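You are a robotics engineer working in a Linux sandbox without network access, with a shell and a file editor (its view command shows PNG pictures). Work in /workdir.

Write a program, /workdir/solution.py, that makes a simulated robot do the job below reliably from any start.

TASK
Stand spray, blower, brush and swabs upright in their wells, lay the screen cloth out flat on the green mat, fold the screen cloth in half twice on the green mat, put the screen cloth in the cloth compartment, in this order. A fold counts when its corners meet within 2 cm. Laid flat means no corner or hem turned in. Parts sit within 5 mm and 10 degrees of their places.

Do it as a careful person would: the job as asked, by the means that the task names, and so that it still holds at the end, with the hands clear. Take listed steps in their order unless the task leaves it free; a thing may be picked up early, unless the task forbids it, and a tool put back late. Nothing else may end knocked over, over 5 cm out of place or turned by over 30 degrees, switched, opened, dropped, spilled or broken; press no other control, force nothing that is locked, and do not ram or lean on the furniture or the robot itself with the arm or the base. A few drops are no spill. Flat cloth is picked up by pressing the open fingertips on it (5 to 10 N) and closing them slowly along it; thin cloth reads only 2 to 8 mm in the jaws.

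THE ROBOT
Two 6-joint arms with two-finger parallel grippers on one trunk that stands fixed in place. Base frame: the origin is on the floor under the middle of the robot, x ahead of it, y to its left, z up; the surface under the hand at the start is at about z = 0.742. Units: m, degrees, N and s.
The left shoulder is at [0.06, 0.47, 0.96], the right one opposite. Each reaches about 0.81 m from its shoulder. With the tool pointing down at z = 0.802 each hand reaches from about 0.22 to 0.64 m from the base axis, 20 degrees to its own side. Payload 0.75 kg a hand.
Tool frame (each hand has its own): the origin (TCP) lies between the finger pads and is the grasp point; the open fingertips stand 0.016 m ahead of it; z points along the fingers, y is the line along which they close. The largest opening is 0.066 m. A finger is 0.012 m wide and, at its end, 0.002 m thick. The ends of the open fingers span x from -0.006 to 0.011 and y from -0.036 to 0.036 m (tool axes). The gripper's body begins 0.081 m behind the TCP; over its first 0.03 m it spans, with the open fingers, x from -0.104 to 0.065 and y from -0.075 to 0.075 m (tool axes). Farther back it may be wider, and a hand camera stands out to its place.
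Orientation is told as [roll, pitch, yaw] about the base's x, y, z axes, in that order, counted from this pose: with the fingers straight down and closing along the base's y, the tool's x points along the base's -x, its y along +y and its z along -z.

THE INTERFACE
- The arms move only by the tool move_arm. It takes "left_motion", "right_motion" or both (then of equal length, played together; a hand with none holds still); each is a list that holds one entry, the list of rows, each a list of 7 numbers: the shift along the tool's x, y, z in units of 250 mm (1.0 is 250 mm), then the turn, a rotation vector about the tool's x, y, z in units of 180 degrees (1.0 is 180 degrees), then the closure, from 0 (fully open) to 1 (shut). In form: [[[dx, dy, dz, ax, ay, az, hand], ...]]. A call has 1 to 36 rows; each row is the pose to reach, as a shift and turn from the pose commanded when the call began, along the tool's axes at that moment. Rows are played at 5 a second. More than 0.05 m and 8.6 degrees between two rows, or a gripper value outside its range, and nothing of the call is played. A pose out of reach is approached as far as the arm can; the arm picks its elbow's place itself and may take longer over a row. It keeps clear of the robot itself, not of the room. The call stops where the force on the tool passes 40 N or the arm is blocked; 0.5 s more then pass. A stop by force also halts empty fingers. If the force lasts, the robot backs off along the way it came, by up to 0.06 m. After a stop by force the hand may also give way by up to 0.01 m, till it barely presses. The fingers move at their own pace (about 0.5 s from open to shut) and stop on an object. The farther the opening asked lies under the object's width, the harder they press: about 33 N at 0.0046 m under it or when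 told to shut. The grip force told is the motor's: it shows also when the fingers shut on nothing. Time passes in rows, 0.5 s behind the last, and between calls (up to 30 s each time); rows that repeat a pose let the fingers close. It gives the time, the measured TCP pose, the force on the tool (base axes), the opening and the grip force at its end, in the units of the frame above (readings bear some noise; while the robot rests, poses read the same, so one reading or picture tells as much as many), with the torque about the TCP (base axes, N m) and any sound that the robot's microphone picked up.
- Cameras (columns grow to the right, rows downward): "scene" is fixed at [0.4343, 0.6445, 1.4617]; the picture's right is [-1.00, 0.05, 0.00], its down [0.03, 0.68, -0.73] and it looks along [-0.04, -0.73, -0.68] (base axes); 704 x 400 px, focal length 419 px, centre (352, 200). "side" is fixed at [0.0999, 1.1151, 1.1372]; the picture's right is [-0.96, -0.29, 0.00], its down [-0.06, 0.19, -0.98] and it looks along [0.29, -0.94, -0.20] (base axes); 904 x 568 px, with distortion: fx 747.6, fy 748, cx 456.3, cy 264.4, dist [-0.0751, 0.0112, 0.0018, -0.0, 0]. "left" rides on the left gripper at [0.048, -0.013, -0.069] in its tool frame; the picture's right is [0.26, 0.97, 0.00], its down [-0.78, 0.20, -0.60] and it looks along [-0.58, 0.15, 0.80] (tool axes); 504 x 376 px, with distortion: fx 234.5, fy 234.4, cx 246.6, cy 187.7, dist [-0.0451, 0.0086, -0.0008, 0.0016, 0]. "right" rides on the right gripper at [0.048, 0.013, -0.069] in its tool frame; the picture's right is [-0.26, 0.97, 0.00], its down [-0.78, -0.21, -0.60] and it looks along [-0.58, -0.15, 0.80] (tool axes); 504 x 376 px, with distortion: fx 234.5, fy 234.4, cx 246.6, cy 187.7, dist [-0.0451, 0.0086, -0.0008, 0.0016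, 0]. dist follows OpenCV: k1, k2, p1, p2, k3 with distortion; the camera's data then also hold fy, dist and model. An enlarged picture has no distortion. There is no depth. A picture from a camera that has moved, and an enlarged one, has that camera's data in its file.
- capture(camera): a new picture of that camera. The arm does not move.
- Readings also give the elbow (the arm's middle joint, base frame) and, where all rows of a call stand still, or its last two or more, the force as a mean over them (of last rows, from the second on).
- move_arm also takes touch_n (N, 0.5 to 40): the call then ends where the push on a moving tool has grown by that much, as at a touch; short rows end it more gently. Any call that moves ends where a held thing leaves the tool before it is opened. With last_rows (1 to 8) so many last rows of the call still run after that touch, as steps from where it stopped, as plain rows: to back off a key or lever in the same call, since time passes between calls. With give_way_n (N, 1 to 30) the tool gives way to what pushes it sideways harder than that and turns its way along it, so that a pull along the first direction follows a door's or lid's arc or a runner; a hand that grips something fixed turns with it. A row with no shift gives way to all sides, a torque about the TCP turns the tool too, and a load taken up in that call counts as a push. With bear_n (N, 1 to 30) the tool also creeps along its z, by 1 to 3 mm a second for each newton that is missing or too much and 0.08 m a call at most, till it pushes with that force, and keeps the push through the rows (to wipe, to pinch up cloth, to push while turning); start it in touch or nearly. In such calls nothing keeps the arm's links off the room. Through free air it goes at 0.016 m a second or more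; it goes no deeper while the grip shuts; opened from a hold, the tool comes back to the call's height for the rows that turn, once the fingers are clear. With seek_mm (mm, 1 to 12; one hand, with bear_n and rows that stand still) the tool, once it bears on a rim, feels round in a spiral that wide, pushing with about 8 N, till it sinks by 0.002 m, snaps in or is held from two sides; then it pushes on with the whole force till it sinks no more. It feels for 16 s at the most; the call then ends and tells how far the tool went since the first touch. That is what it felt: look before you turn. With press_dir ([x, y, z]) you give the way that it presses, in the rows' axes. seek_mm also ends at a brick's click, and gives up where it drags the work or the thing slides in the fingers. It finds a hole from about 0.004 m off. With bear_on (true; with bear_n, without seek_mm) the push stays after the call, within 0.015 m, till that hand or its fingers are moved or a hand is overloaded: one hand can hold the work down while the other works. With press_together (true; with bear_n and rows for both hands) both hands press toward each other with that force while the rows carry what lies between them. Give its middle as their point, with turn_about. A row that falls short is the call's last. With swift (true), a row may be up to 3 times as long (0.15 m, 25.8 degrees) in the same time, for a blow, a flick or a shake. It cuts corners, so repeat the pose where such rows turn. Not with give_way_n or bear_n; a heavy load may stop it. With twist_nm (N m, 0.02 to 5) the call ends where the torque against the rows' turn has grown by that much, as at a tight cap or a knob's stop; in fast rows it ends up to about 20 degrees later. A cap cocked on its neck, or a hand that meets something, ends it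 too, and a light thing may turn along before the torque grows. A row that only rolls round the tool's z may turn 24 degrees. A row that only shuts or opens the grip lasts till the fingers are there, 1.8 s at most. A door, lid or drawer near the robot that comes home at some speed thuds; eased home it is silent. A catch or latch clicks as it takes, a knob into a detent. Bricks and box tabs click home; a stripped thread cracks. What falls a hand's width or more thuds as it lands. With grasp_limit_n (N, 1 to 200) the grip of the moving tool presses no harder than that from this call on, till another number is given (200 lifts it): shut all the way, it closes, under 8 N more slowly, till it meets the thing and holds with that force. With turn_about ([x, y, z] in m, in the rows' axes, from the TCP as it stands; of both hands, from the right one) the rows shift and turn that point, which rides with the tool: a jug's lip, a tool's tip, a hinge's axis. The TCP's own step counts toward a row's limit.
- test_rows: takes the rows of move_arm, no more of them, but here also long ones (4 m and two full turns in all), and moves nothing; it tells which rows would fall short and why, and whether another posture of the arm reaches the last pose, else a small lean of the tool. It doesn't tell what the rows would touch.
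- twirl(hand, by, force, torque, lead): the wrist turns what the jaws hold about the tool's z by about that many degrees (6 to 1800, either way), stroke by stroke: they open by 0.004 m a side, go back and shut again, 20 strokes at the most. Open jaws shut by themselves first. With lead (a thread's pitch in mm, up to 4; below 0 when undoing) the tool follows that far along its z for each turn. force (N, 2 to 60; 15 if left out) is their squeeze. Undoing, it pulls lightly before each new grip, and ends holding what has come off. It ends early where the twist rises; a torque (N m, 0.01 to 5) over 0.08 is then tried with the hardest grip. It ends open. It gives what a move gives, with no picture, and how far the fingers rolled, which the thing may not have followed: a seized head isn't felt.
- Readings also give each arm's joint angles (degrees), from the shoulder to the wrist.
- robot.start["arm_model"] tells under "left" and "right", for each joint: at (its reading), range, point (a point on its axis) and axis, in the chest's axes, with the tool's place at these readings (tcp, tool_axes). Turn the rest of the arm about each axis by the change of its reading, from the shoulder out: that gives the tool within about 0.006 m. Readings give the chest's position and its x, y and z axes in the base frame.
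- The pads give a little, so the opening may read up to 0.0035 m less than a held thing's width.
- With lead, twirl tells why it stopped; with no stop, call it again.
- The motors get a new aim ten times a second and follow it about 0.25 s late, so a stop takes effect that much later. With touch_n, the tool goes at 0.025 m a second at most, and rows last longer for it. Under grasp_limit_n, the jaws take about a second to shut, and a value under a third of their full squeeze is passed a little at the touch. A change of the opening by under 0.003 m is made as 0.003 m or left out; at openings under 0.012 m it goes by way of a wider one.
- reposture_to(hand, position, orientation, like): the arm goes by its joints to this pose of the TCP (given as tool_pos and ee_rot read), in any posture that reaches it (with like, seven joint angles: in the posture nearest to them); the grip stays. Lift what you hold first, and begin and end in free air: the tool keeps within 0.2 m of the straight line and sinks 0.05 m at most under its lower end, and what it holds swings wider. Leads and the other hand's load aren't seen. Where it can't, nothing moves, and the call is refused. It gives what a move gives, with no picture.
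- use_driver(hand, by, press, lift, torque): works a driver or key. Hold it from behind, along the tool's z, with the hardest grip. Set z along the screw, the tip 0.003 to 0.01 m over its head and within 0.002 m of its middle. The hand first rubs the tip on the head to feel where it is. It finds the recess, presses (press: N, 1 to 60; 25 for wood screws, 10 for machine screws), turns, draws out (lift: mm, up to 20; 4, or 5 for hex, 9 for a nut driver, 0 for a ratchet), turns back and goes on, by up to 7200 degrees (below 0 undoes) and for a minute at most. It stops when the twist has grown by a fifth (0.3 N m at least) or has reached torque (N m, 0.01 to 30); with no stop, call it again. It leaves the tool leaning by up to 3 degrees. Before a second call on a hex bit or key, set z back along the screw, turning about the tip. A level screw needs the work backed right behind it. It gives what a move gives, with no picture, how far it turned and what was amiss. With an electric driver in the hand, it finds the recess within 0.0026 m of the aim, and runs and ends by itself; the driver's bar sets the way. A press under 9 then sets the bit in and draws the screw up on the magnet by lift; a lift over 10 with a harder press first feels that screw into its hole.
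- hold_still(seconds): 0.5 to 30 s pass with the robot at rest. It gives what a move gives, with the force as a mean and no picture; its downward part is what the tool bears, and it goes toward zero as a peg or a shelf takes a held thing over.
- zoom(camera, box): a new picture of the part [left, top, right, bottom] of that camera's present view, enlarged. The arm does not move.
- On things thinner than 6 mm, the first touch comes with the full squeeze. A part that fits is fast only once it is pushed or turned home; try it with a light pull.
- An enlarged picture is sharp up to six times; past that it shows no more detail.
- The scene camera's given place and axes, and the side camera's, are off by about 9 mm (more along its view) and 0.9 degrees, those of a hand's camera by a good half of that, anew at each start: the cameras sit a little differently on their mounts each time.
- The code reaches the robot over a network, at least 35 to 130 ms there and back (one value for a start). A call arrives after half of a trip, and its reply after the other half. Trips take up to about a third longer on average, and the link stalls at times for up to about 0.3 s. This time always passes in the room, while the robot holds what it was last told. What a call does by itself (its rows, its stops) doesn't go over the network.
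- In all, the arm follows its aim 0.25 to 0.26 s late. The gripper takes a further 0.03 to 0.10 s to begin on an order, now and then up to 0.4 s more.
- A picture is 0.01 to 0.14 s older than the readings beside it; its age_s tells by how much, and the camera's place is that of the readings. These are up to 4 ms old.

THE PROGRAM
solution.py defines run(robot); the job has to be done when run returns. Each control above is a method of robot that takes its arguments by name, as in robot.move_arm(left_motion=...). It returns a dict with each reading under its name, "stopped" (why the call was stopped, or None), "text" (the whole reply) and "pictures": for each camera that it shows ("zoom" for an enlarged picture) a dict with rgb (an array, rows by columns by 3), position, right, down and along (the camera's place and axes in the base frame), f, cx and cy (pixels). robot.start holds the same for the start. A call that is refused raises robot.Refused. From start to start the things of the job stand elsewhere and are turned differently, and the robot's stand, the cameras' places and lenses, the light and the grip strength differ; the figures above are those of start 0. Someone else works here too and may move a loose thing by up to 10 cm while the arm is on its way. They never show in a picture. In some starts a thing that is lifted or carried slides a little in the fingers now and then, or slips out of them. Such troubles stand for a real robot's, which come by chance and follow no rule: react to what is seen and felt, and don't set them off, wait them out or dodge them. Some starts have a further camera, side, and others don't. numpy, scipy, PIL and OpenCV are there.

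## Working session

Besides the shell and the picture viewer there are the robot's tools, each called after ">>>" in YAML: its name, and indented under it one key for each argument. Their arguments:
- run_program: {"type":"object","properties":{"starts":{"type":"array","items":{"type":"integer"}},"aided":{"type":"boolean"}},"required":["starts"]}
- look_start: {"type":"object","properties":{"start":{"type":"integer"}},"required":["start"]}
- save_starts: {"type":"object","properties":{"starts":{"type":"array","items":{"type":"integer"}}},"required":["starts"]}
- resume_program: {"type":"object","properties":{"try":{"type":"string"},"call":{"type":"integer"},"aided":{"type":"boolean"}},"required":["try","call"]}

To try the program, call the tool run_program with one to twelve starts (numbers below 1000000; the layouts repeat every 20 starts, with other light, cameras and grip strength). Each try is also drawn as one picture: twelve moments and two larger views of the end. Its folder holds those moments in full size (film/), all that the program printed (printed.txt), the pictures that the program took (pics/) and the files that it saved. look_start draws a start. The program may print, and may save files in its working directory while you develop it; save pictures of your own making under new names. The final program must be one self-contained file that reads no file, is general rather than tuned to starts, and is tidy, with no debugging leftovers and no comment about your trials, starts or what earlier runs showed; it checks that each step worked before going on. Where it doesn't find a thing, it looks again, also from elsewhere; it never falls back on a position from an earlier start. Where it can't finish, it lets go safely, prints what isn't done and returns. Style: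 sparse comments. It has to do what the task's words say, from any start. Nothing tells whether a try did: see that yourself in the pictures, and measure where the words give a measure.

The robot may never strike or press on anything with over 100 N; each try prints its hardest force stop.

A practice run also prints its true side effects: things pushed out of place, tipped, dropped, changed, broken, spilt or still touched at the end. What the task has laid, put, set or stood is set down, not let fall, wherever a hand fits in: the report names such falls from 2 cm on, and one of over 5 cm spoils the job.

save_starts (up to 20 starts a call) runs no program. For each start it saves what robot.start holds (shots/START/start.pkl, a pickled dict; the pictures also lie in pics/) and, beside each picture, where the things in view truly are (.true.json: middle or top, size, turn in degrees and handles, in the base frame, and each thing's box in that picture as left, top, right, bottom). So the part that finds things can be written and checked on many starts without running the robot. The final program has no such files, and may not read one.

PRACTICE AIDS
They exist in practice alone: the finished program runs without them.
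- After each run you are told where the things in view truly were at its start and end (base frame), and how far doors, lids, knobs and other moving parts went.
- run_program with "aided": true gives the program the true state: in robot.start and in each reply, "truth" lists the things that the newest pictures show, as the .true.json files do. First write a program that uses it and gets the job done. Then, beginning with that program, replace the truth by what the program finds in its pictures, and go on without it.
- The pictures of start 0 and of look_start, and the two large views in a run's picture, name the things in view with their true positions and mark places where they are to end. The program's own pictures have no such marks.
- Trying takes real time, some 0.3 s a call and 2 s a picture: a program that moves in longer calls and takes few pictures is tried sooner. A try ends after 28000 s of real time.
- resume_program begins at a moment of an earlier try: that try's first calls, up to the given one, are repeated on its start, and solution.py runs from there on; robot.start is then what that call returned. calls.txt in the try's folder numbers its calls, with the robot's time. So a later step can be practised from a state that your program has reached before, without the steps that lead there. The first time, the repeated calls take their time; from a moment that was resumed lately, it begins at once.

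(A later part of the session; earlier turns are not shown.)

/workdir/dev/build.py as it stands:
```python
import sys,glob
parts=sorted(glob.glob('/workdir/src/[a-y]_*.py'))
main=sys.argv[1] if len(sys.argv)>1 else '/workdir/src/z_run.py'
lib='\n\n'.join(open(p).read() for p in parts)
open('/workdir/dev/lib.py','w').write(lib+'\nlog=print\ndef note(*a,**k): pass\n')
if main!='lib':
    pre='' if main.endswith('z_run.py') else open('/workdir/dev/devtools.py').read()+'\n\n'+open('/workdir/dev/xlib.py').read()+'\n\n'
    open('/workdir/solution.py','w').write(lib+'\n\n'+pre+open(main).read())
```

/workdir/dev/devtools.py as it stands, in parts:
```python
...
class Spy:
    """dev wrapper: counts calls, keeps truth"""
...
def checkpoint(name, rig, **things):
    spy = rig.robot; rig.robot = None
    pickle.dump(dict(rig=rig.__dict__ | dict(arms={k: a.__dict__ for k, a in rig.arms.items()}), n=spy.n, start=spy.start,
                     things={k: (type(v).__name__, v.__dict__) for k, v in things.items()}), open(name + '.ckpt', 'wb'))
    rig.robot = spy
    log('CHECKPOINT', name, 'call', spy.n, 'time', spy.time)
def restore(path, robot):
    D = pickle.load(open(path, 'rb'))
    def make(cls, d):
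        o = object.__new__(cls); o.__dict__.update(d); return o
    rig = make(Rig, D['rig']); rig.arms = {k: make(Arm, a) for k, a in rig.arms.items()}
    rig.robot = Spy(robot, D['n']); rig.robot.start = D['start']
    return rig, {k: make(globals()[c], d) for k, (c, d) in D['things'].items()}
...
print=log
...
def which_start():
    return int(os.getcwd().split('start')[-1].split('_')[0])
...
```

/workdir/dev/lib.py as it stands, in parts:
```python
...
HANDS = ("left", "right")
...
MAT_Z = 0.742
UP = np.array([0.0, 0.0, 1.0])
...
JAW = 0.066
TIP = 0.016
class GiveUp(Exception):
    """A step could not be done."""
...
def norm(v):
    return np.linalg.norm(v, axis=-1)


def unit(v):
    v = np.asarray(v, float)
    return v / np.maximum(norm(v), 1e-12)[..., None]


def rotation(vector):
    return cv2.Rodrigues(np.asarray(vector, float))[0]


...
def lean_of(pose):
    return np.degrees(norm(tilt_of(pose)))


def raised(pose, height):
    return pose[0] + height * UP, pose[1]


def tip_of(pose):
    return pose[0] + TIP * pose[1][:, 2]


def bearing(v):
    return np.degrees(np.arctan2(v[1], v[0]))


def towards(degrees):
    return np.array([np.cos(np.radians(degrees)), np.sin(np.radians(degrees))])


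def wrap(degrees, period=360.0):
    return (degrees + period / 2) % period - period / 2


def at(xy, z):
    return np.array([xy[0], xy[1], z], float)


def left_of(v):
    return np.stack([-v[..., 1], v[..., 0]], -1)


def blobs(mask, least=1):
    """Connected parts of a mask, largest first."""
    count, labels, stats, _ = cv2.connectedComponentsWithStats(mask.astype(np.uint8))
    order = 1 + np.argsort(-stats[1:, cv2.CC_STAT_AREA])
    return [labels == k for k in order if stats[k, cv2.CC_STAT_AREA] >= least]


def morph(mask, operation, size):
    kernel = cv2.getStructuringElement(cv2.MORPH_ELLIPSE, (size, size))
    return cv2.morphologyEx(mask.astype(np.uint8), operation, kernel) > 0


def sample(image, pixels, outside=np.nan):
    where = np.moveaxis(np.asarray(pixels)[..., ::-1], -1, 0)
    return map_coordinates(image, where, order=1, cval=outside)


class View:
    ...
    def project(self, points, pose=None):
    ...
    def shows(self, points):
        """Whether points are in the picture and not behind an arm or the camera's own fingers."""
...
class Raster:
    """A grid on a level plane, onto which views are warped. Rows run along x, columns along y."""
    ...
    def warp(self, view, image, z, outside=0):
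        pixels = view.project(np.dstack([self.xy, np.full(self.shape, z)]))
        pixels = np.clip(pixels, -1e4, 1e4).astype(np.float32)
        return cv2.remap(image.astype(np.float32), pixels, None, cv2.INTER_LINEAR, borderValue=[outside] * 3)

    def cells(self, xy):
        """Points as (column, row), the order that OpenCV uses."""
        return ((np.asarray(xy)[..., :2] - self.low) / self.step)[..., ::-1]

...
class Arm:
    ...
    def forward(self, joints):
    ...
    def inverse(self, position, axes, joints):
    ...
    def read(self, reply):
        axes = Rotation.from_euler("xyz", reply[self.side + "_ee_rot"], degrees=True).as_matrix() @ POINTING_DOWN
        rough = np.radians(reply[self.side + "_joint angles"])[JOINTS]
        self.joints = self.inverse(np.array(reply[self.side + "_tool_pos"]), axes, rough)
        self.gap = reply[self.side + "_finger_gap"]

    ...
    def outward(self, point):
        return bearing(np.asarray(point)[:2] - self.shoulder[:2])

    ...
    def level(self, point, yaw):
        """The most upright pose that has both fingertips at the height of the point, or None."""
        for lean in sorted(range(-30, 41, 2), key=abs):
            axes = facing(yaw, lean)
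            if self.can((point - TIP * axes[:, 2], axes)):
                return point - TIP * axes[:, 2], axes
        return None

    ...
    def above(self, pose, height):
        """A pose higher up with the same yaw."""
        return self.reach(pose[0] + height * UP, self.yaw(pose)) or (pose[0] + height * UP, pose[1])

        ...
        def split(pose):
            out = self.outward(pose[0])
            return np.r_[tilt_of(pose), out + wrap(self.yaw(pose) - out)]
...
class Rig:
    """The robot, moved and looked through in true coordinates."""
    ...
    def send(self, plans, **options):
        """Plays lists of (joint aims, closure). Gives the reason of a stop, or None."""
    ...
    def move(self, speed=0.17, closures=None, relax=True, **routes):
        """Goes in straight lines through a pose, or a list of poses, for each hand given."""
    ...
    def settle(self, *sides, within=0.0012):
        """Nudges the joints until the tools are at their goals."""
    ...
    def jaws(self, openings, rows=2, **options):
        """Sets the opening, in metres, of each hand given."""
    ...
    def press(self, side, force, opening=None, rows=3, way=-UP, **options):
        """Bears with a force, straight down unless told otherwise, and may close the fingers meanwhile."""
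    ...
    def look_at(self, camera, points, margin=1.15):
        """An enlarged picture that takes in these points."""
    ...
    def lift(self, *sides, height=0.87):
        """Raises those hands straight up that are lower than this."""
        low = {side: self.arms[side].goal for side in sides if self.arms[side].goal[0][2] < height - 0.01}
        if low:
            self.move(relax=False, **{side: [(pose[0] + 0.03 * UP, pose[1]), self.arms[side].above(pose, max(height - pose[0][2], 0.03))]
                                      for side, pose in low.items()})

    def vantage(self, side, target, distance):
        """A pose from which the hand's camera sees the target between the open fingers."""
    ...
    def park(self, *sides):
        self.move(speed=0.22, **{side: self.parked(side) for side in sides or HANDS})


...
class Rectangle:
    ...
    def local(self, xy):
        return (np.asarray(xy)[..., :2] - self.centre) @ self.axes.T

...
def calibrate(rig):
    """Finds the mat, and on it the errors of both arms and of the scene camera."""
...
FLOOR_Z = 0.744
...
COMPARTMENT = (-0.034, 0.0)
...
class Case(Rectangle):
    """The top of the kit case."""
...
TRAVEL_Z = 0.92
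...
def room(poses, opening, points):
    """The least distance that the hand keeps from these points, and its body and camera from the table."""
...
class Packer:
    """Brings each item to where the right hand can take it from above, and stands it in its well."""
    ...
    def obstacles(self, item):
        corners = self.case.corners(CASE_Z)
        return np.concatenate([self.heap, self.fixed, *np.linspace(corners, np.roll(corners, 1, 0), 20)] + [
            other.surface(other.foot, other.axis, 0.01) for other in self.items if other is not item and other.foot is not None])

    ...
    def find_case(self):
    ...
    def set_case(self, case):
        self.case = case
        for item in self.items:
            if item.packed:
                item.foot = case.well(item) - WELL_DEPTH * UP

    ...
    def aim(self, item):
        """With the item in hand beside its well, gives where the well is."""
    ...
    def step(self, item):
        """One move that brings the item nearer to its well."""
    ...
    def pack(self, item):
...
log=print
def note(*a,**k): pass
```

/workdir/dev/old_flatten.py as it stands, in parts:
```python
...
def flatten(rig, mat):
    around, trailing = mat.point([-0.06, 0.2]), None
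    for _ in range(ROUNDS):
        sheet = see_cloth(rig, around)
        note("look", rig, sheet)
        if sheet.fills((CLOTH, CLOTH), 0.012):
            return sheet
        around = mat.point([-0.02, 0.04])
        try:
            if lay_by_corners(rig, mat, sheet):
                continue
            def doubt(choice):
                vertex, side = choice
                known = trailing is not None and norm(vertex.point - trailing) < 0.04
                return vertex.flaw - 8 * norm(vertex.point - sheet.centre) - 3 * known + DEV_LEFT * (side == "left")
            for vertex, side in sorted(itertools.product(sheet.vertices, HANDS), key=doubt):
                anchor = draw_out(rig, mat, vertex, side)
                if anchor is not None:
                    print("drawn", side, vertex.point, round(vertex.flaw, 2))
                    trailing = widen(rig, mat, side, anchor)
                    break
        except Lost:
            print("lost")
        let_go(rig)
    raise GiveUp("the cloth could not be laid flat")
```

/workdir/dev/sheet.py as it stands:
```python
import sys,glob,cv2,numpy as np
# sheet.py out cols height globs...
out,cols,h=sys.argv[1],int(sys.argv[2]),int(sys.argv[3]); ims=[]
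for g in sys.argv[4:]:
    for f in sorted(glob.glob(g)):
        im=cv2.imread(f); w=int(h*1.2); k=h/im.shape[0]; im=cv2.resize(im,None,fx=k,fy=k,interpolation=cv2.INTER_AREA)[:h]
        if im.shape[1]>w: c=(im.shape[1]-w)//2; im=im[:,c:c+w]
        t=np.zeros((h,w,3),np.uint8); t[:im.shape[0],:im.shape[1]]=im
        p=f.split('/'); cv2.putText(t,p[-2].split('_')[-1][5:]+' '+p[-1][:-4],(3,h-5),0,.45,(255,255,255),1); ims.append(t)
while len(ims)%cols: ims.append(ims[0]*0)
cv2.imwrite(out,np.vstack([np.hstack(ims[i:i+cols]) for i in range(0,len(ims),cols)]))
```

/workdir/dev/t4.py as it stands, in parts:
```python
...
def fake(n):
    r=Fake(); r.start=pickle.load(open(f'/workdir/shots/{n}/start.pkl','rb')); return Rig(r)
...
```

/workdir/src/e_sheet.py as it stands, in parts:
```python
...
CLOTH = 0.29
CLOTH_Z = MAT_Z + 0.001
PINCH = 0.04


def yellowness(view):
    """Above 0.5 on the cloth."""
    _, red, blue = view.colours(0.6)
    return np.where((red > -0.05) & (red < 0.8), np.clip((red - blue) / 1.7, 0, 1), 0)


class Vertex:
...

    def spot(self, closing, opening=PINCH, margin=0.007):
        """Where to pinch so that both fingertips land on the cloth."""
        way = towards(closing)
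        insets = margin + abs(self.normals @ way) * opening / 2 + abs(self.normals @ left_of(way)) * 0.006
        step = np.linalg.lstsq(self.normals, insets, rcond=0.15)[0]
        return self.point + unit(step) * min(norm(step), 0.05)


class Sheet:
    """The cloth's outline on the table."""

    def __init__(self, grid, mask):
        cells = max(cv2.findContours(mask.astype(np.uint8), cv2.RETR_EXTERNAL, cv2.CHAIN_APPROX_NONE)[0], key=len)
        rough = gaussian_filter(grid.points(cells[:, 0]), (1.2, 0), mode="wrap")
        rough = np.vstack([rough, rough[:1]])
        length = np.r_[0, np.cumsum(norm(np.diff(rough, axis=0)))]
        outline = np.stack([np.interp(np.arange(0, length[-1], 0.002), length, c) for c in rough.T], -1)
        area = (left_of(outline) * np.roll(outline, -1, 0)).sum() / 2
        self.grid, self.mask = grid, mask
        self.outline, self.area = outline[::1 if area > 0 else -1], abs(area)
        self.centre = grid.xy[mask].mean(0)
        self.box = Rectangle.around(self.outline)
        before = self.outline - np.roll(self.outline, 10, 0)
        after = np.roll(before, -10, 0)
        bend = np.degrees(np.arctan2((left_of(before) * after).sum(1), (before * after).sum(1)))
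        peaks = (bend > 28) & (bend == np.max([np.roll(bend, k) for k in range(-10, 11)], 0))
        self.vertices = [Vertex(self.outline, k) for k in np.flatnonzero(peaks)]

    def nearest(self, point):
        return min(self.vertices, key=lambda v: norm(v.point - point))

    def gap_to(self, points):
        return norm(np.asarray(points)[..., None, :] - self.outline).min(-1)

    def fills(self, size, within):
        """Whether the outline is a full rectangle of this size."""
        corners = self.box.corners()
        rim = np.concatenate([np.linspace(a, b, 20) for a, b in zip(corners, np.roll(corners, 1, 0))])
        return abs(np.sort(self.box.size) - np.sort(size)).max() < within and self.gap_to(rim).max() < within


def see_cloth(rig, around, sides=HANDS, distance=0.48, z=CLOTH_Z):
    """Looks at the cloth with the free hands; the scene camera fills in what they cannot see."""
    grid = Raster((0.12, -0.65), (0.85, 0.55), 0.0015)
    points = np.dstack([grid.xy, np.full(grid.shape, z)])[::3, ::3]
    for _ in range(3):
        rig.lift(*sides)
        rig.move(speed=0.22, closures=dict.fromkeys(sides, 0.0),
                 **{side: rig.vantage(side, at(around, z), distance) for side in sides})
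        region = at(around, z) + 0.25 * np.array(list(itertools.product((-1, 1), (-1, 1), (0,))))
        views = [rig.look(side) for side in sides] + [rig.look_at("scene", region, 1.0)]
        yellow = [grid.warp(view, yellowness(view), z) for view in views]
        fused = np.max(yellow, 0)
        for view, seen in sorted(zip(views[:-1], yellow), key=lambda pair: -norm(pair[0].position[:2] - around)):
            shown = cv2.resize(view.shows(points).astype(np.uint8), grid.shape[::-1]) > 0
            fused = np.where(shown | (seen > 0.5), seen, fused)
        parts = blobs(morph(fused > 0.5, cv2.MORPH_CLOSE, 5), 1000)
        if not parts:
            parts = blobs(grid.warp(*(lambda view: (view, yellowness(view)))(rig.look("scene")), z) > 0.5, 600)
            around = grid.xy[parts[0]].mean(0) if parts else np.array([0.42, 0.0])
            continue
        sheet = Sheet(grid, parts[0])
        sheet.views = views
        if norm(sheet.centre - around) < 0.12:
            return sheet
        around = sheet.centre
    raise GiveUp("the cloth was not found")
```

View /workdir/tmp/m1.png

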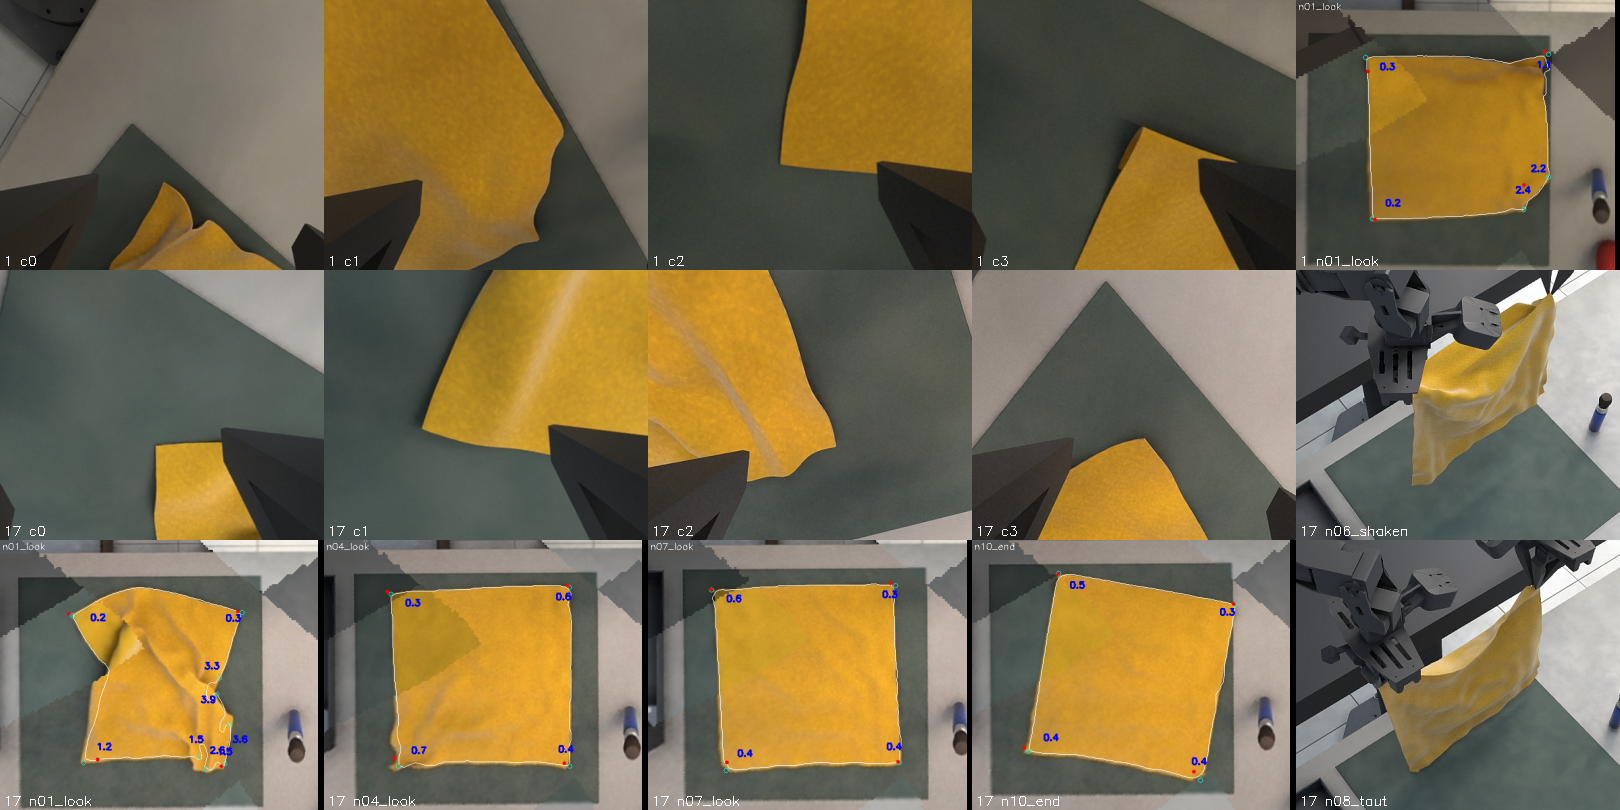

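```bash
cd /workdir && python3 - <<'EOF'
p='src/e_sheet.py'; s=open(p).read()
a=s.index("    def spot(self, closing"); b=s.index("class Sheet:")
s=s[:a]+'''    def hems(self, toward=None):
        """Places beside it to pinch, as (cost, point on the hem, way into the cloth)."""
        return [(0.0 if toward is None else 2 * (1 - edge @ unit(toward)), self.point + 0.012 * edge, normal)
                for edge, normal in zip(self.edges, self.normals)]


'''+s[b:]
s=s.replace("PINCH = 0.04\n","")
s=s.replace('''        peaks = (bend > 28)''','''        self.bend, self.normals = bend, left_of(unit(np.roll(self.outline, -4, 0) - np.roll(self.outline, 4, 0)))
        peaks = (bend > 28)''')
s=s.replace('''    def nearest(self, point):
        return min(self.vertices, key=lambda v: norm(v.point - point))
''','''    def nearest(self, point):
        return min(self.vertices, key=lambda v: norm(v.point - point))

    def covers(self, points):
        return sample(np.float32(self.mask), self.grid.cells(points), 0) > 0.5

    def shift_in(self, view, spot):
        """How far the outline near a spot lies from where it was, by a closer view."""
        near = (norm(self.outline - spot) < 0.07) & view.shows(np.c_[self.outline, np.full(len(self.outline), self.z)])
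        tries = np.mgrid[-10:11, -10:11].reshape(2, -1).T / 1000
        yellow = cv2.GaussianBlur(np.float32(yellowness(view) > 0.5), (0, 0), 1.5)
        inner, outer = (self.outline[near] + tries[:, None] + step * self.normals[near] for step in (0.0025, -0.0025))
        inner, outer = (sample(yellow, view.project(np.dstack([xy, np.full(xy.shape[:2], self.z)])), 0) for xy in (inner, outer))
        rating = (inner - outer).sum(1) / (near.sum() + 3) - 12 * norm(tries)
        log("shift", tries[rating.argmax()], round(rating.max(), 2), near.sum())
        if rating.max() < 0.3:
            raise Lost
        return tries[rating.argmax()]
''')
s=s.replace("def __init__(self, grid, mask):","def __init__(self, grid, mask, z):").replace("self.grid, self.mask = grid, mask","self.grid, self.mask, self.z = grid, mask, z")
a=s.index("def see_cloth")
s=s[:a]+'''def sheet_in(views, z):
    """The cloth where all hand cameras that see a place show it, or None. The scene camera fills in the rest."""
    grid = Raster((0.12, -0.75), (0.85, 0.55), 0.0015)
    points = np.dstack([grid.xy, np.full(grid.shape, z)])[::3, ::3]
    yellow = np.array([grid.warp(view, yellowness(view), z) > 0.5 for view in views])
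    shown = np.array([cv2.resize(view.shows(points).astype(np.uint8), grid.shape[::-1]) > 0 for view in views[:-1]])
    mask = np.where(shown.any(0), (yellow[:-1] | ~shown).all(0), yellow.any(0))
    parts = blobs(morph(mask, cv2.MORPH_CLOSE, 5), 1000)
    return Sheet(grid, parts[0], z) if parts else None


def see_cloth(rig, around, sides=HANDS, distance=0.48, z=CLOTH_Z):
    """Looks at the cloth with these hands, and again from elsewhere if it is not where it was thought."""
    for elsewhere in ((0.38, 0.15), (0.45, -0.15), (0.42, -0.4), (0.55, 0.2), (0.42, 0.0)):
        rig.lift(*sides, height=0.9)
        rig.move(speed=0.22, closures=dict.fromkeys(sides, 0.0),
                 **{side: rig.vantage(side, at(around, z), distance) for side in sides})
        region = at(around, z) + 0.25 * np.array(list(itertools.product((-1, 1), (-1, 1), (0,))))
        views = [rig.look(side) for side in sides] + [rig.look_at("scene", region, 1.0)]
        sheet = sheet_in(views, z)
        if sheet and norm(sheet.centre - around) < 0.13:
            sheet.views = views
            return sheet
        around = sheet.centre if sheet else np.array(elsewhere)
    raise GiveUp("the cloth was not found")
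'''
open(p,'w').write(s)
EOF
cat > src/g_cloth.py <<'EOF'
# ---------------------------------------------------------------- spreading the cloth

PINCH = 0.046
PINCH_FORCE = 7
CLEAN = 1.0
HALF = CLOTH / 2
SIGN = {"left": 1, "right": -1}


def other_than(side):
    return HANDS[side == "left"]


class Fingers:
    """The two hands as they take, carry and put down cloth."""

    def __init__(self, rig, obstacles):
        self.rig, self.arms, self.obstacles = rig, rig.arms, obstacles

    def holding(self):
        return [side for side in HANDS if self.arms[side].closure > 0.9]

    def tip(self, side):
        return tip_of(self.arms[side].pose)

    def pose(self, side, xy, z, yaw):
        """The pose with the fingertips there."""
        pose = self.arms[side].reach(at(xy, z), yaw, ahead=TIP)
        if pose is None:
            raise Lost
        return pose

    def choose(self, side, hems, keys=lambda way: (), swings=(0, 20, -20, 40, -40), opening=PINCH):
        """The cost and pose of the best pinch on one of these hems from which the key points can be reached."""
        arm, choices = self.arms[side], []
        for (cost, point, way), swing, turn in itertools.product(hems, swings, (90, -90)):
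            closing = bearing(way) + swing
            pose = arm.level(at(point + way * opening / 2 - towards(closing) * opening / 2, CLOTH_Z), closing + turn)
            if pose is None or room([pose, raised(pose, 0.05)], opening, self.obstacles) < 0.006:
                continue
            route = [pose, arm.reach(pose[0] + 0.12 * UP, closing + turn)]
            route += [arm.reach(key, closing + turn + more, ahead=TIP) for key, more in keys(way)]
            if all(route):
                rolls = np.array([wrap(arm.yaw(step) - arm.outward(step[0])) for step in route])
                if abs(np.diff(rolls)).max() < 170:
                    choices.append((cost + abs(swing) / 20 + lean_of(pose) / 20 + abs(rolls).max() / 120, pose))
        return min(choices, key=lambda choice: choice[0], default=None)

    def touch(self, sheet, poses, opening=PINCH, height=0.002):
        """Checks from close by that the cloth is still there, and presses the open fingertips on it."""
        rig = self.rig
        rig.move(speed=0.22, closures=dict.fromkeys(poses, 1 - opening / JAW),
                 **{side: self.arms[side].above(pose, 0.12) for side, pose in poses.items()})
        if sheet:
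            poses = {side: (pose[0] + at(sheet.shift_in(rig.look(side), tip_of(pose)[:2]), 0), pose[1])
                     for side, pose in poses.items()}
        stopped = rig.move(speed=0.14, **{side: raised(pose, height + 0.02) for side, pose in poses.items()})
        rig.settle(*poses, within=0.0015)
        if stopped or any(norm(self.arms[side].pose[0] - self.arms[side].goal[0]) > 0.008 for side in poses):
            raise Lost
        rig.move(speed=0.06, relax=False, **{side: raised(pose, height) for side, pose in poses.items()})
        for side in poses:
            rig.press(side, PINCH_FORCE, bear_on=True)

    def pinch(self, sheet, poses, opening=PINCH, height=0.002):
        self.touch(sheet, poses, opening, height)
        for side in poses:
            for rows in (6, 2, 2):
                if not self.rig.press(side, PINCH_FORCE, 0.0, rows=rows):
                    break
        self.carry(0.08, **{side: raised(self.arms[side].goal, 0.025) for side in poses})
        log("pinched", [(side, self.arms[side].gap) for side in poses])

    def scoop(self, sheet, point, way, keys):
        """Takes all layers at an edge with the right hand: one finger stays on them, the other sweeps in."""
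        arm = self.arms["right"]
        choice = self.choose("right", [(0, point + way * (PINCH / 2 - 0.006), way)], keys, (0,))
        if choice is None:
            raise Lost
        axes = rotation(np.radians(-3) * at(left_of(way), 0)) @ choice[1][1]
        self.touch(sheet, {"right": (tip_of(choice[1]) - TIP * axes[:, 2], axes)})
        position, axes = arm.aim
        plan = [(arm.inverse(position + at(way, 0) * PINCH / 2 * part, axes, arm.wanted), arm.closure + (1 - arm.closure) * part)
                for part in np.arange(1, 9) / 8]
        if self.rig.send({"right": plan}, bear_n=PINCH_FORCE, press_dir=(-UP @ axes).tolist()):
            self.rig.press("right", PINCH_FORCE, 0.0, rows=2)
        arm.aim = (at(arm.aim[0], arm.forward(arm.joints)[0][2]), arm.aim[1])
        arm.goal, arm.wanted, arm.aim_known = arm.pose, arm.joints, False
        return arm.yaw(choice[1])

    def carry(self, speed, **routes):
        stopped = self.rig.move(speed=speed, **routes)
        if stopped or any(self.arms[side].gap < 0.0006 for side in routes):
            raise Lost

    def release(self, *sides, opening=0.03):
        if sides:
            self.rig.jaws(dict.fromkeys(sides, opening), rows=3)
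            self.rig.lift(*sides)

    def put_down(self):
        """Lays down whatever still hangs from a hand, and lifts both hands clear."""
        self.release(*[side for side in self.holding() if self.arms[side].gap < 0.0006])
        sides = self.holding()
        high = [side for side in sides if self.tip(side)[2] > MAT_Z + 0.04]
        if len(sides) == 1 and high:
            self.rig.park(other_than(sides[0]))
        routes = {side: self.arms[side].reach(np.array([0.5, SIGN[side] * 0.08 - 0.03, MAT_Z + 0.015]),
                                              self.arms[side].yaw(self.arms[side].goal), ahead=TIP) for side in high}
        if routes and all(routes.values()):
            self.rig.move(**routes)
        self.release(*sides)
        self.rig.lift(*HANDS)


class Spreader:
    """Works the cloth out of its heap until it lies flat on the mat."""

    def __init__(self, fingers, mat):
        self.fingers, self.rig, self.mat = fingers, fingers.rig, mat
        self.around = mat.point([-0.1, 0.22])

    def look(self):
        sheet = see_cloth(self.rig, self.around, [side for side in HANDS if side not in self.fingers.holding()])
        self.around = sheet.centre
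        note("look", self.rig, sheet)
        return sheet

    def is_flat(self, sheet):
        return (sheet.fills((CLOTH, CLOTH), 0.012) and abs(sheet.box.yaw) < 15
                and (abs(self.mat.local(sheet.box.corners())) < self.mat.size / 2).all())

    def draw_out(self, sheet, corner):
        """Hangs the cloth up by a corner, or else by its middle, and draws it out. Gives the hand that holds it."""
        if corner:
            hems, inward, swings = corner.hems(), corner.inward, (0, 20, -20)
        else:
            depth = cv2.distanceTransform(sheet.mask.astype(np.uint8), cv2.DIST_L2, 3)
            middle = sheet.grid.xy[np.unravel_index(depth.argmax(), depth.shape)]
            hems, inward, swings = [(0, middle, way) for way in towards(np.arange(0, 180, 30)).T], None, (0,)
        spot, choices = hems[0][1], []
        for side, sign in SIGN.items():
            turn = 0 if inward is None else wrap(-90 * sign - bearing(inward))
            top, end = np.array([0.35, -0.1 * sign]), np.array([0.35, 0.27 * sign])
            keys = [(at(spot, 0.9), 0), (at((spot + top) / 2, 1.1), turn / 2), (at(top, 1.15), turn),
                    (at(end - [0, 0.03 * sign], 0.775), turn), (at(end, 0.758), turn)]
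            choice = self.fingers.choose(side, hems, lambda way: keys, swings)
            if choice:
                choices.append((choice[0], side, choice[1], keys))
        if not choices:
            return None
        _, side, pose, keys = min(choices, key=lambda choice: choice[0])
        self.rig.park(other_than(side))
        self.fingers.pinch(sheet if corner else None, {side: pose}, height=0.002 if corner else 0.012)
        self.around = keys[-1][0][:2] - [0, 0.22 * SIGN[side]]
        yaw = self.rig.arms[side].yaw(pose)
        self.fingers.carry(0.19, **{side: [self.fingers.pose(side, key, key[2], yaw + turn) for key, turn in keys]})
        return side

    def lay_points(self, side, span, steps):
        """Fingertip places, from steps of (x from the mat's middle, height), with the hands this far apart."""
        return [at(self.mat.point([x, -0.11 + span * (side == "left")]), MAT_Z + height) for x, height in steps]

    def plan_lay(self, hems, held=None):
        """The cost, the pinches and the turn that bring two places on the cloth side by side; or None."""
        spots = {side: self.fingers.tip(side)[:2] if side == held else hems[side][0][1] for side in HANDS}
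        line = spots["left"] - spots["right"]
        turn, poses = wrap(self.mat.yaw + 90 - bearing(line)), {}
        cost = abs(turn) / 60
        if line[1] < -0.05:
            return None
        for side in HANDS:
            keys = [(point, turn) for point in self.lay_points(side, norm(line), [HANG] + LAY)]
            arm = self.rig.arms[side]
            if side == held:
                continue
            choice = self.fingers.choose(side, hems[side], lambda way: keys)
            if choice is None:
                return None
            cost, poses[side] = cost + choice[0], choice[1]
        return cost, poses, turn

    def yaw_for(self, side, yaw, points):
        """The yaw nearest to this one that the hand can have at all these points."""
        for change in sorted(range(-180, 180, 15), key=abs):
            if all(self.rig.arms[side].reach(point, yaw + change, ahead=TIP) for point in points):
                return yaw + change
        raise Lost

    def lay(self, sheet, poses, turn):
        """Hangs the cloth up between both hands, pulls it taut and lays it down from near to far."""
        fingers, arms = self.fingers, self.rig.arms
        fingers.pinch(sheet, poses)
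        self.around = self.mat.point([-0.03, 0.03])
        span = norm(fingers.tip("left") - fingers.tip("right"))
        yaws = {side: self.yaw_for(side, arm.yaw(arm.goal) + turn, self.lay_points(side, span, [HANG] + LAY))
                for side, arm in arms.items()}

        def routes(steps):
            return {side: [fingers.pose(side, point, point[2], yaws[side]) for point in self.lay_points(side, span, steps)]
                    for side in HANDS}

        fingers.carry(0.17, **{side: [arms[side].above(arms[side].goal, 0.06)] + route for side, route in routes([HANG]).items()})
        for _ in range(2):
            self.rig.press("right", 2, rows=15, way=-at(self.mat.axes[1], 0))
            span, before = norm(fingers.tip("left") - fingers.tip("right")) - 0.002, span
            if span < before + 0.035:
                break
        log("span", span, [arm.gap for arm in arms.values()])
        note("hung", self.rig)
        fingers.carry(0.17, **routes(LAY[:1]))
        fingers.carry(0.14, **routes(LAY[1:]))

    def lay_by_corners(self, sheet):
        """Lays the cloth by two clean corners that look like the ends of one hem, if there are such."""
        plans = []
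        for a, b in itertools.permutations([v for v in sheet.vertices if v.flaw < CLEAN], 2):
            line = a.point - b.point
            bent = sum(1 - max(edge @ unit(way) for edge in v.edges) for v, way in ((a, -line), (b, line)))
            if CLOTH - 0.06 < norm(line) < CLOTH + 0.015 and bent < 0.4:
                plan = self.plan_lay({"left": a.hems(-line), "right": b.hems(line)})
                if plan:
                    plans.append((plan[0] + 2 * (a.flaw + b.flaw) + 5 * bent, *plan[1:]))
        if plans:
            self.lay(sheet, *min(plans, key=lambda plan: plan[0])[1:])
            self.fingers.release(*HANDS)
        return bool(plans)

    def widen(self, held):
        """With one place held, lays the cloth by a second one: the next corner, or else a hem far away."""
        free, cornered = other_than(held), None
        for _ in range(3):
            sheet, anchor = self.look(), self.fingers.tip(held)[:2]
            reach = norm(sheet.outline - anchor)
            cornered = reach.max() > 0.345 if cornered is None else cornered
            clean = sorted((v for v in sheet.vertices if v.flaw < CLEAN and norm(v.point - anchor) > 0.12), key=lambda v: v.flaw)
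            log("widen", held, reach.max(), [(v.point, round(v.flaw, 2), round(norm(v.point - anchor), 3)) for v in clean])
            if clean and not cornered:
                return
            for vertex in clean:
                line = anchor - vertex.point
                if CLOTH - 0.06 < norm(line) < CLOTH + 0.01 and max(edge @ unit(line) for edge in vertex.edges) > 0.85:
                    plan = self.plan_lay({free: vertex.hems(line)}, held)
                    if plan:
                        return self.lay(sheet, *plan[1:])
            aside = norm(sheet.outline - sheet.outline[reach.argmax()])
            fits = ((abs(aside - 0.085) < 0.03) & (abs(sheet.bend) < 20) & (reach > 0.2)
                    & sheet.covers(sheet.outline + 0.032 * sheet.normals))
            hems = sorted(((abs(aside[k] - 0.08) / 0.02 + abs(sheet.bend[k]) / 15 - reach[k] / 0.03, sheet.outline[k], sheet.normals[k])
                           for k in np.flatnonzero(fits)[::3]), key=lambda hem: hem[0])
            plan = next(filter(None, (self.plan_lay({free: [hem]}, held) for hem in hems)), None)
            if plan is None:
                return
            self.lay(sheet, *plan[1:])
            self.fingers.release(free)
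            if not cornered:
                return

    def spread(self):
        for _ in range(ROUNDS):
            sheet = self.look()
            if self.is_flat(sheet):
                return sheet
            try:
                if not self.lay_by_corners(sheet):
                    corners = sorted((v for v in sheet.vertices if v.flaw < CLEAN),
                                     key=lambda v: v.flaw - 4 * norm(v.point - sheet.centre))
                    held = next(filter(None, (self.draw_out(sheet, corner) for corner in corners + [None])), None)
                    if held:
                        self.widen(held)
            except Lost:
                log("LOST", traceback.format_exc().split("\n")[-8:-2])
            self.fingers.put_down()
        raise GiveUp("the cloth could not be laid flat")
EOF
python3 - <<'EOF'
p='/workdir/src/g_cloth.py'; s=open(p).read()
s=s.replace('''SIGN = {"left": 1, "right": -1}
''','''SIGN = {"left": 1, "right": -1}
ROUNDS = 7
# The fingertips' x from the mat's middle and their height as the cloth hangs and as it is laid.
HANG = (-0.1, 0.315)
LAY = [(-0.22, 0.295), (-0.16, 0.263), (0.08, 0.048), (0.118, 0.01)]
''')
open(p,'w').write(s)
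EOF
cat > src/h_folds.py <<'EOF'
# ---------------------------------------------------------------- folding and stowing the cloth

# Parts of the way and heights of the fingertips in the first fold and in the second.
FIRST_ARC = [(0.1, 0.04), (0.42, 0.125), (0.58, 0.125), (0.93, 0.04), (1.0, 0.018)]
SECOND_ARC = [(0.1, 0.04), (0.42, 0.11), (0.58, 0.11), (0.93, 0.045), (1.0, 0.025)]


def arc(start, end, steps):
    return [at(start + (end - start) * part, MAT_Z + height) for part, height in steps]


class Folder:
    """Folds the flat cloth from near to far, then from right to left, and slides it into the case."""

    def __init__(self, fingers, mat, packer):
        self.fingers, self.rig, self.mat, self.packer = fingers, fingers.rig, mat, packer

    def fold_first(self, sheet):
        box, poses, ends = sheet.box, {}, {}
        for side, sign in SIGN.items():
            near, far = (box.point(box.size / 2 * (x, sign)) for x in (-1, 1))
            start, ends[side] = near - 0.012 * sign * box.axes[1], far - 0.012 * sign * box.axes[1] - 0.02 * box.axes[0]
            keys = [(point, 0) for point in arc(start, ends[side], FIRST_ARC)]
            choice = self.fingers.choose(side, [(0, start, box.axes[0])], lambda way: keys, (0,))
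            if choice is None:
                raise Lost
            poses[side] = choice[1]
        self.fingers.pinch(sheet, poses)
        self.fingers.carry(0.1, **{side: [self.fingers.pose(side, point, point[2], self.rig.arms[side].yaw(pose))
                                          for point in arc(self.fingers.tip(side)[:2], ends[side], FIRST_ARC)]
                                   for side, pose in poses.items()})
        self.rig.settle(*HANDS)
        self.fingers.release(*HANDS)
        strip = see_cloth(self.rig, box.point([HALF / 2, 0]), distance=0.4, z=CLOTH_Z + 0.002)
        note("strip", self.rig, strip)
        return strip

    def fold_second(self, strip):
        box = strip.box
        near, far = (box.point([0, sign * box.size[1] / 2]) for sign in (-1, 1))
        self.rig.park("left")
        yaw = self.fingers.scoop(strip, near, box.axes[1], lambda way: [(point, 0) for point in arc(near, far, SECOND_ARC)])
        start = self.fingers.tip("right")[:2]
        end = far - box.axes[1] * ((start - near) @ box.axes[1] + 0.008)
        self.fingers.carry(0.1, right=[self.fingers.pose("right", point, point[2], yaw) for point in arc(start, end, SECOND_ARC)])
        log("second", start, near, end, self.rig.arms["right"].gap)
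        self.fingers.release("right", opening=0.045)
        packet = see_cloth(self.rig, box.point([0, HALF / 2]), distance=0.36, z=CLOTH_Z + 0.004)
        note("packet", self.rig, packet)
        return packet

    def stow(self, packet):
        self.packer.find_case()
        box, case = packet.box, self.packer.case
        near, turn = box.point([0, -box.size[1] / 2]), case.yaw - box.yaw

        def keys(depth):
            end = -box.size[1] / 2 + depth + 0.015
            points = [(case.point([COMPARTMENT[0], y]), z) for y, z in ((0.255, 0.82), (0.125, 0.83), (0.015, 0.83), (end, 0.8), (end, 0.77))]
            return [(at(near + depth * box.axes[1], 0.78), 0)] + [(at(xy, z), turn) for xy, z in points]

        yaw = self.fingers.scoop(packet, near, box.axes[1], lambda way: keys(0.04))
        depth = (self.fingers.tip("right")[:2] - near) @ box.axes[1]
        self.fingers.carry(0.09, right=[self.fingers.pose("right", point, point[2], yaw + more) for point, more in keys(depth)])
        self.fingers.release("right", opening=0.04)
        packet = see_cloth(self.rig, case.point(COMPARTMENT), ["right"], 0.3, FLOOR_Z + 0.005)
        note("stowed", self.rig, packet)
        log("off", case.local(packet.box.centre) - COMPARTMENT, packet.box.yaw - case.yaw)
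        return packet
EOF
cat > dev/x18.py <<'EOF'
def run(robot):
  try:
    rig=Rig(Spy(robot)); mat,_=calibrate(rig); checkpoint('cal',rig,mat=mat)
    P=Packer(rig,mat); P.find_case()
    for it in P.items: P.pack(it)
    rig.lift(*HANDS,height=TRAVEL_Z); rig.park(); checkpoint('items',rig,mat=mat,case=P.case)
    cloth_part(rig,mat,P)
  except Exception: log(traceback.format_exc())
EOF
cat >> dev/xlib.py <<'EOF'
def packer_of(rig,th):
    P=Packer(rig,th['mat'])
    for it in P.items: it.packed=True
    P.set_case(th['case']); return P
def cloth_part(rig,mat,P,stage=0,around=None):
    P.heap=np.zeros((0,3)); F=Fingers(rig,P.obstacles(None)); S=Spreader(F,mat); D=Folder(F,mat,P); ck=lambda n:checkpoint(n,rig,mat=mat,case=P.case)
    if around is not None: S.around=np.array(around)
    sheet=S.spread() if stage==0 else S.look()
    if stage<1: ck('flat')
    if stage<2: sheet=D.fold_first(sheet); ck('strip')
    if stage<3: sheet=D.fold_second(sheet); ck('packet')
    D.stow(sheet); rig.park()
EOF
cat > dev/x19.py <<'EOF'
def run(robot):
  try:
    rig,th=restore('/workdir/runs/035_start%d/items.ckpt'%which_start(),robot)
    cloth_part(rig,th['mat'],packer_of(rig,th))
  except Exception: log(traceback.format_exc())
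EOF
cat > dev/t20.py <<'EOF'
from off import *
from t4 import fake
rig=fake(0); mat=Rectangle((.46,-.12),0,(.38,.4)); P=Packer(rig,mat)
for it in P.items: it.packed=True
P.set_case(Case((.42,-.455),0)); F=Fingers(rig,P.obstacles(None)); S=Spreader(F,mat)
for dy in (0,-.05):
  mat.centre[1]=-.12+dy
  for side in HANDS:
    for span in (.265,.36):
        pts=S.lay_points(side,span,[HANG]+LAY)
        print(side,span,[y for y in range(-180,180,15) if all(rig.arms[side].reach(p,y,ahead=TIP) for p in pts)],[round(lean_of(rig.arms[side].reach(p,None,ahead=TIP))) for p in pts])
for side,sign in SIGN.items(): print(side,[y for y in range(-180,180,15) if rig.arms[side].reach(np.array([.35,-.1*sign,1.15]),y,ahead=TIP)],lean_of(rig.arms[side].reach(np.array([.35,-.1*sign,1.15]),None,ahead=TIP)))
t=time.time(); print(F.choose('left',[(0,np.array([.29,.03]),np.array([1.,0]))]),time.time()-t)
EOF
python3 dev/build.py lib; cd dev; python3 t20.py
```

```text
left 0.265 [-180, -165, -150, -135, -120, -105, -90, -75, -60, -45, -30, -15, 0, 15, 30, 45, 60, 75, 90, 165] [8, 0, 0, 16, 24]
left 0.36 [-180, -165, -150, -135, -120, -105, -90, -75, -60, -45, -30, -15, 0, 15, 30, 45, 60, 75, 90] [0, 0, 0, 0, 8]
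right 0.265 [-180, -105, -90, -75, -60, -45, -30, -15, 0, 15, 30, 45, 60, 75, 90, 105, 120, 135, 150, 165] [0, 0, 0, 0, 0]
right 0.36 [-180, -105, -90, -75, -60, -45, -30, -15, 0, 15, 30, 45, 60, 75, 90, 105, 120, 135, 150, 165] [0, 0, 0, 0, 0]
left 0.265 [-180, -165, -150, -135, -120, -105, -90, -75, -60, -45, -30, -15, 0, 15, 30, 45, 60, 75, 165] [18, 2, 4, 26, 36]
left 0.36 [-180, -165, -150, -135, -120, -105, -90, -75, -60, -45, -30, -15, 0, 15, 30, 45, 60, 75, 90, 165] [0, 0, 0, 8, 16]
right 0.265 [-105, -90, -75, -60, -45, -30, -15, 0, 15, 30, 45, 60, 75, 90, 105, 120, 135, 150, 165] [0, 0, 0, 0, 0]
right 0.36 [-105, -90, -75, -60, -45, -30, -15, 0, 15, 30, 45, 60, 75, 90, 105, 120, 135, 150, 165] [0, 0, 0, 0, 0]
left [-180, -165, -150, -135, -120, -105, -90, -75, -60, -45, -30, -15, 0, 15, 30, 45, 60, 75, 90, 150, 165] 46.0
right [-180, -165, -150, -90, -75, -60, -45, -30, -15, 0, 15, 30, 45, 60, 75, 90, 105, 120, 135, 150, 165] 46.0
(np.float64(0.23008240808704936), (array([0.29 , 0.03 , 0.759]), array([[-0.,  1.,  0.],
       [ 1.,  0.,  0.],
       [ 0.,  0., -1.]]))) 0.017918825149536133
```

```bash
cd /workdir && python3 dev/build.py dev/x19.py && grep CHECK runs/035_start2*/log.txt | grep items
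```

```text
runs/035_start21/log.txt:CHECKPOINT items call 228 time 358.2
runs/035_start22/log.txt:CHECKPOINT items call 215 time 358.7
runs/035_start24/log.txt:CHECKPOINT items call 310 time 495.3
runs/035_start26/log.txt:CHECKPOINT items call 213 time 347.4
runs/035_start28/log.txt:CHECKPOINT items call 237 time 371.6
```

>>> resume_program:
  try: "035_start22"
  call: 215
  aided: true

```text
start 22: the program ran to its end; ended at 645 s after 148 calls; force stops 0; side effects: none; picture: runs/038_start22/film.png
truly, at the start (base frame, m): spray bottle middle [0.622, 0.301, 0.799], turned -46.0 degrees; air blower middle [0.555, 0.181, 0.802], turned -169.0 degrees; dust brush middle [0.467, 0.151, 0.795], turned -76.0 degrees; swab tube middle [0.473, 0.258, 0.784], turned -111.0 degrees; screen cloth middle [0.406, 0.124, 0.761], its own corners [[0.362, 0.216, 0.741], [0.391, 0.118, 0.741], [0.504, 0.02, 0.743], [0.357, 0.138, 0.741]], 22% lying open; green mat top [0.46, -0.12, 0.742], turned 90.0 degrees; cloth compartment top [0.386, -0.455, 0.744], turned -90.0 degrees; sound lead middle [0.376, 0.575, 0.743]; video plug middle [0.511, 0.671, 0.746], turned -90.0 degrees; sound plug middle [0.513, 0.604, 0.745], turned -90.0 degrees; sound plug middle [0.513, 0.546, 0.745], turned -90.0 degrees; network lead middle [0.376, 0.45, 0.743]; kit case middle [0.42, -0.455, 0.754], turned -90.0 degrees; network plug middle [0.512, 0.479, 0.747], turned -90.0 degrees
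truly, at the end (base frame, m): spray bottle middle [0.521, -0.38, 0.803], turned -84.0 degrees; air blower middle [0.523, -0.437, 0.806], turned -137.0 degrees; dust brush middle [0.521, -0.488, 0.799], turned -143.0 degrees; swab tube middle [0.522, -0.533, 0.788], turned -139.0 degrees; screen cloth middle [0.532, -0.094, 0.746], its own corners [[0.493, -0.257, 0.743], [0.468, -0.222, 0.743], [0.47, 0.064, 0.743], [0.449, 0.031, 0.743]], 49% lying open; green mat top [0.46, -0.12, 0.742], turned 90.0 degrees; cloth compartment top [0.386, -0.455, 0.744], turned -90.0 degrees; kit case middle [0.42, -0.455, 0.754], turned -90.0 degrees; network plug middle [0.512, 0.421, 0.747], turned -90.0 degrees
```

```bash
cd /workdir && cut -c1-250 runs/038_start22/log.txt | tail -70
```

```text
n01_look c 219 t 362.0 w 210 [[0.362, 0.216, 0.741], [0.391, 0.118, 0.741], [0.504, 0.02, 0.743], [0.357, 0.138, 0.741]] 0.22 [0.0656, 0.0656] ('area 0.117', [0.086, 0.193])
shift [ 0.    -0.004] 0.22 112
LOST ['    ~~~~~~~~~~^^^^^^^^^^^^^^^^^^^^^^^^^^^^^^^', '  File "solution.py", line 1602, in touch', '    poses = {side: (pose[0] + at(sheet.shift_in(rig.look(side), tip_of(pose)[:2]), 0), pose[1])', '                                 ~~~~~~~~~~~~~~^^^
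n02_look c 227 t 373.3 w 218 [[0.362, 0.216, 0.741], [0.391, 0.118, 0.741], [0.504, 0.02, 0.743], [0.357, 0.138, 0.741]] 0.22 [0.0656, 0.0656] ('area 0.120', [0.087, 0.193])
shift [-0.004 -0.009] 0.36 83
pinched [('right', 0.0025)]
n03_look c 241 t 405.8 w 268 [[0.311, 0.019, 0.755], [0.39, -0.037, 0.743], [0.337, -0.246, 0.743], [0.359, -0.16, 0.743]] 0.34 [0.0656, 0.0025] ('area 0.338', [0.143, 0.31])
widen right 0.28590986829816123 [(array([ 0.411, -0.033]), np.float64(0.49), np.float64(0.246)), (array([0.312, 0.016]), np.float64(0.85), np.float64(0.29))]
n04_look c 248 t 412.1 w 276 [[0.312, 0.019, 0.755], [0.39, -0.037, 0.743], [0.336, -0.246, 0.743], [0.359, -0.16, 0.743]] 0.34 [0.0656, 0.0656] ('area 0.315', [0.142, 0.301])
shift [0.    0.004] 0.53 69
pinched [('right', 0.0022)]
n05_look c 263 t 443.0 w 319 [[0.352, -0.175, 0.747], [0.34, -0.194, 0.743], [0.34, -0.009, 0.758], [0.34, 0.007, 0.779]] 0.32 [0.0656, 0.0022] ('area 0.291', [0.131, 0.287])
widen right 0.26755100563719325 [(array([ 0.38 , -0.004]), np.float64(0.86), np.float64(0.268))]
n06_look c 270 t 451.7 w 327 [[0.352, -0.175, 0.747], [0.34, -0.194, 0.743], [0.34, -0.009, 0.758], [0.34, 0.01, 0.778]] 0.32 [0.0656, 0.066] ('area 0.244', [0.127, 0.228])
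shift [-0.002  0.001] 0.34 76
pinched [('right', 0.002)]
n07_look c 285 t 482.2 w 372 [[0.364, -0.204, 0.748], [0.301, -0.189, 0.743], [0.349, 0.005, 0.749], [0.424, -0.04, 0.763]] 0.39 [0.0656, 0.002] ('area 0.387', [0.154, 0.297])
widen right 0.2667975239627628 [(array([ 0.266, -0.054]), np.float64(0.41), np.float64(0.233)), (array([0.353, 0.   ]), np.float64(0.82), np.float64(0.27)), (array([ 0.427, -0.047]), np.float64(0.98), np.float64(0.236))]
n08_look c 292 t 489.1 w 380 [[0.364, -0.206, 0.745], [0.301, -0.189, 0.743], [0.35, 0.005, 0.749], [0.424, -0.04, 0.763]] 0.4 [0.0656, 0.066] ('area 0.364', [0.155, 0.284])
shift [-0.002  0.002] 0.8 74
pinched [('left', 0.0023)]
n09_look c 307 t 524.1 w 430 [[0.382, 0.028, 0.749], [0.36, 0.046, 0.743], [0.352, 0.279, 0.743], [0.351, 0.226, 0.741]] 0.36 [0.0023, 0.066] ('area 0.340', [0.13, 0.294])
widen left 0.26932633632109615 [(array([0.275, 0.01 ]), np.float64(0.24), np.float64(0.271)), (array([0.38 , 0.003]), np.float64(0.95), np.float64(0.269))]
n10_look c 314 t 544.8 w 456 [[0.383, 0.028, 0.749], [0.36, 0.047, 0.743], [0.351, 0.279, 0.741], [0.351, 0.225, 0.741]] 0.37 [0.066, 0.066] ('area 0.338', [0.132, 0.289])
shift [-0.003  0.   ] 0.63 82
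shift [-0.002 -0.001] 0.85 75
pinched [('left', 0.0028), ('right', 0.0023)]
span 0.26835254030523764 [0.0028, 0.0023]
n11_hung c 329 t 574.3 w 506 [[0.375, -0.259, 0.949], [0.358, -0.23, 0.94], [0.357, 0.049, 0.974], [0.387, 0.009, 0.922]] 0.14 [0.0028, 0.0023] 
n12_look c 339 t 589.2 w 528 [[0.486, -0.251, 0.743], [0.468, -0.224, 0.743], [0.496, 0.06, 0.743], [0.475, 0.019, 0.743]] 0.49 [0.0658, 0.0658] ('area 0.486', [0.149, 0.311])
shift [-0.006 -0.004] 0.8 35
shift [-0.003 -0.002] 0.64 75
pinched [('left', 0.0025), ('right', 0.0028)]
span 0.27115370700750774 [0.0025, 0.0028]
n13_hung c 358 t 634.0 w 594 [[0.361, -0.259, 0.966], [0.346, -0.223, 0.944], [0.326, 0.06, 0.978], [0.356, 0.02, 0.94]] 0.16 [0.0025, 0.0028] 
Traceback (most recent call last):
  File "solution.py", line 2052, in run
    cloth_part(rig,th['mat'],packer_of(rig,th))
    ~~~~~~~~~~^^^^^^^^^^^^^^^^^^^^^^^^^^^^^^^^^
  File "solution.py", line 2042, in cloth_part
    sheet=S.spread() if stage==0 else S.look()
          ~~~~~~~~^^
  File "solution.py", line 1821, in spread
    raise GiveUp("the cloth could not be laid flat")
<run_path>.GiveUp: the cloth could not be laid flat
```

```bash
cd /workdir && python3 dev/sheet.py tmp/m1.png 5 300 'runs/038_start22/n*.png'
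```

```text
(no output)
```

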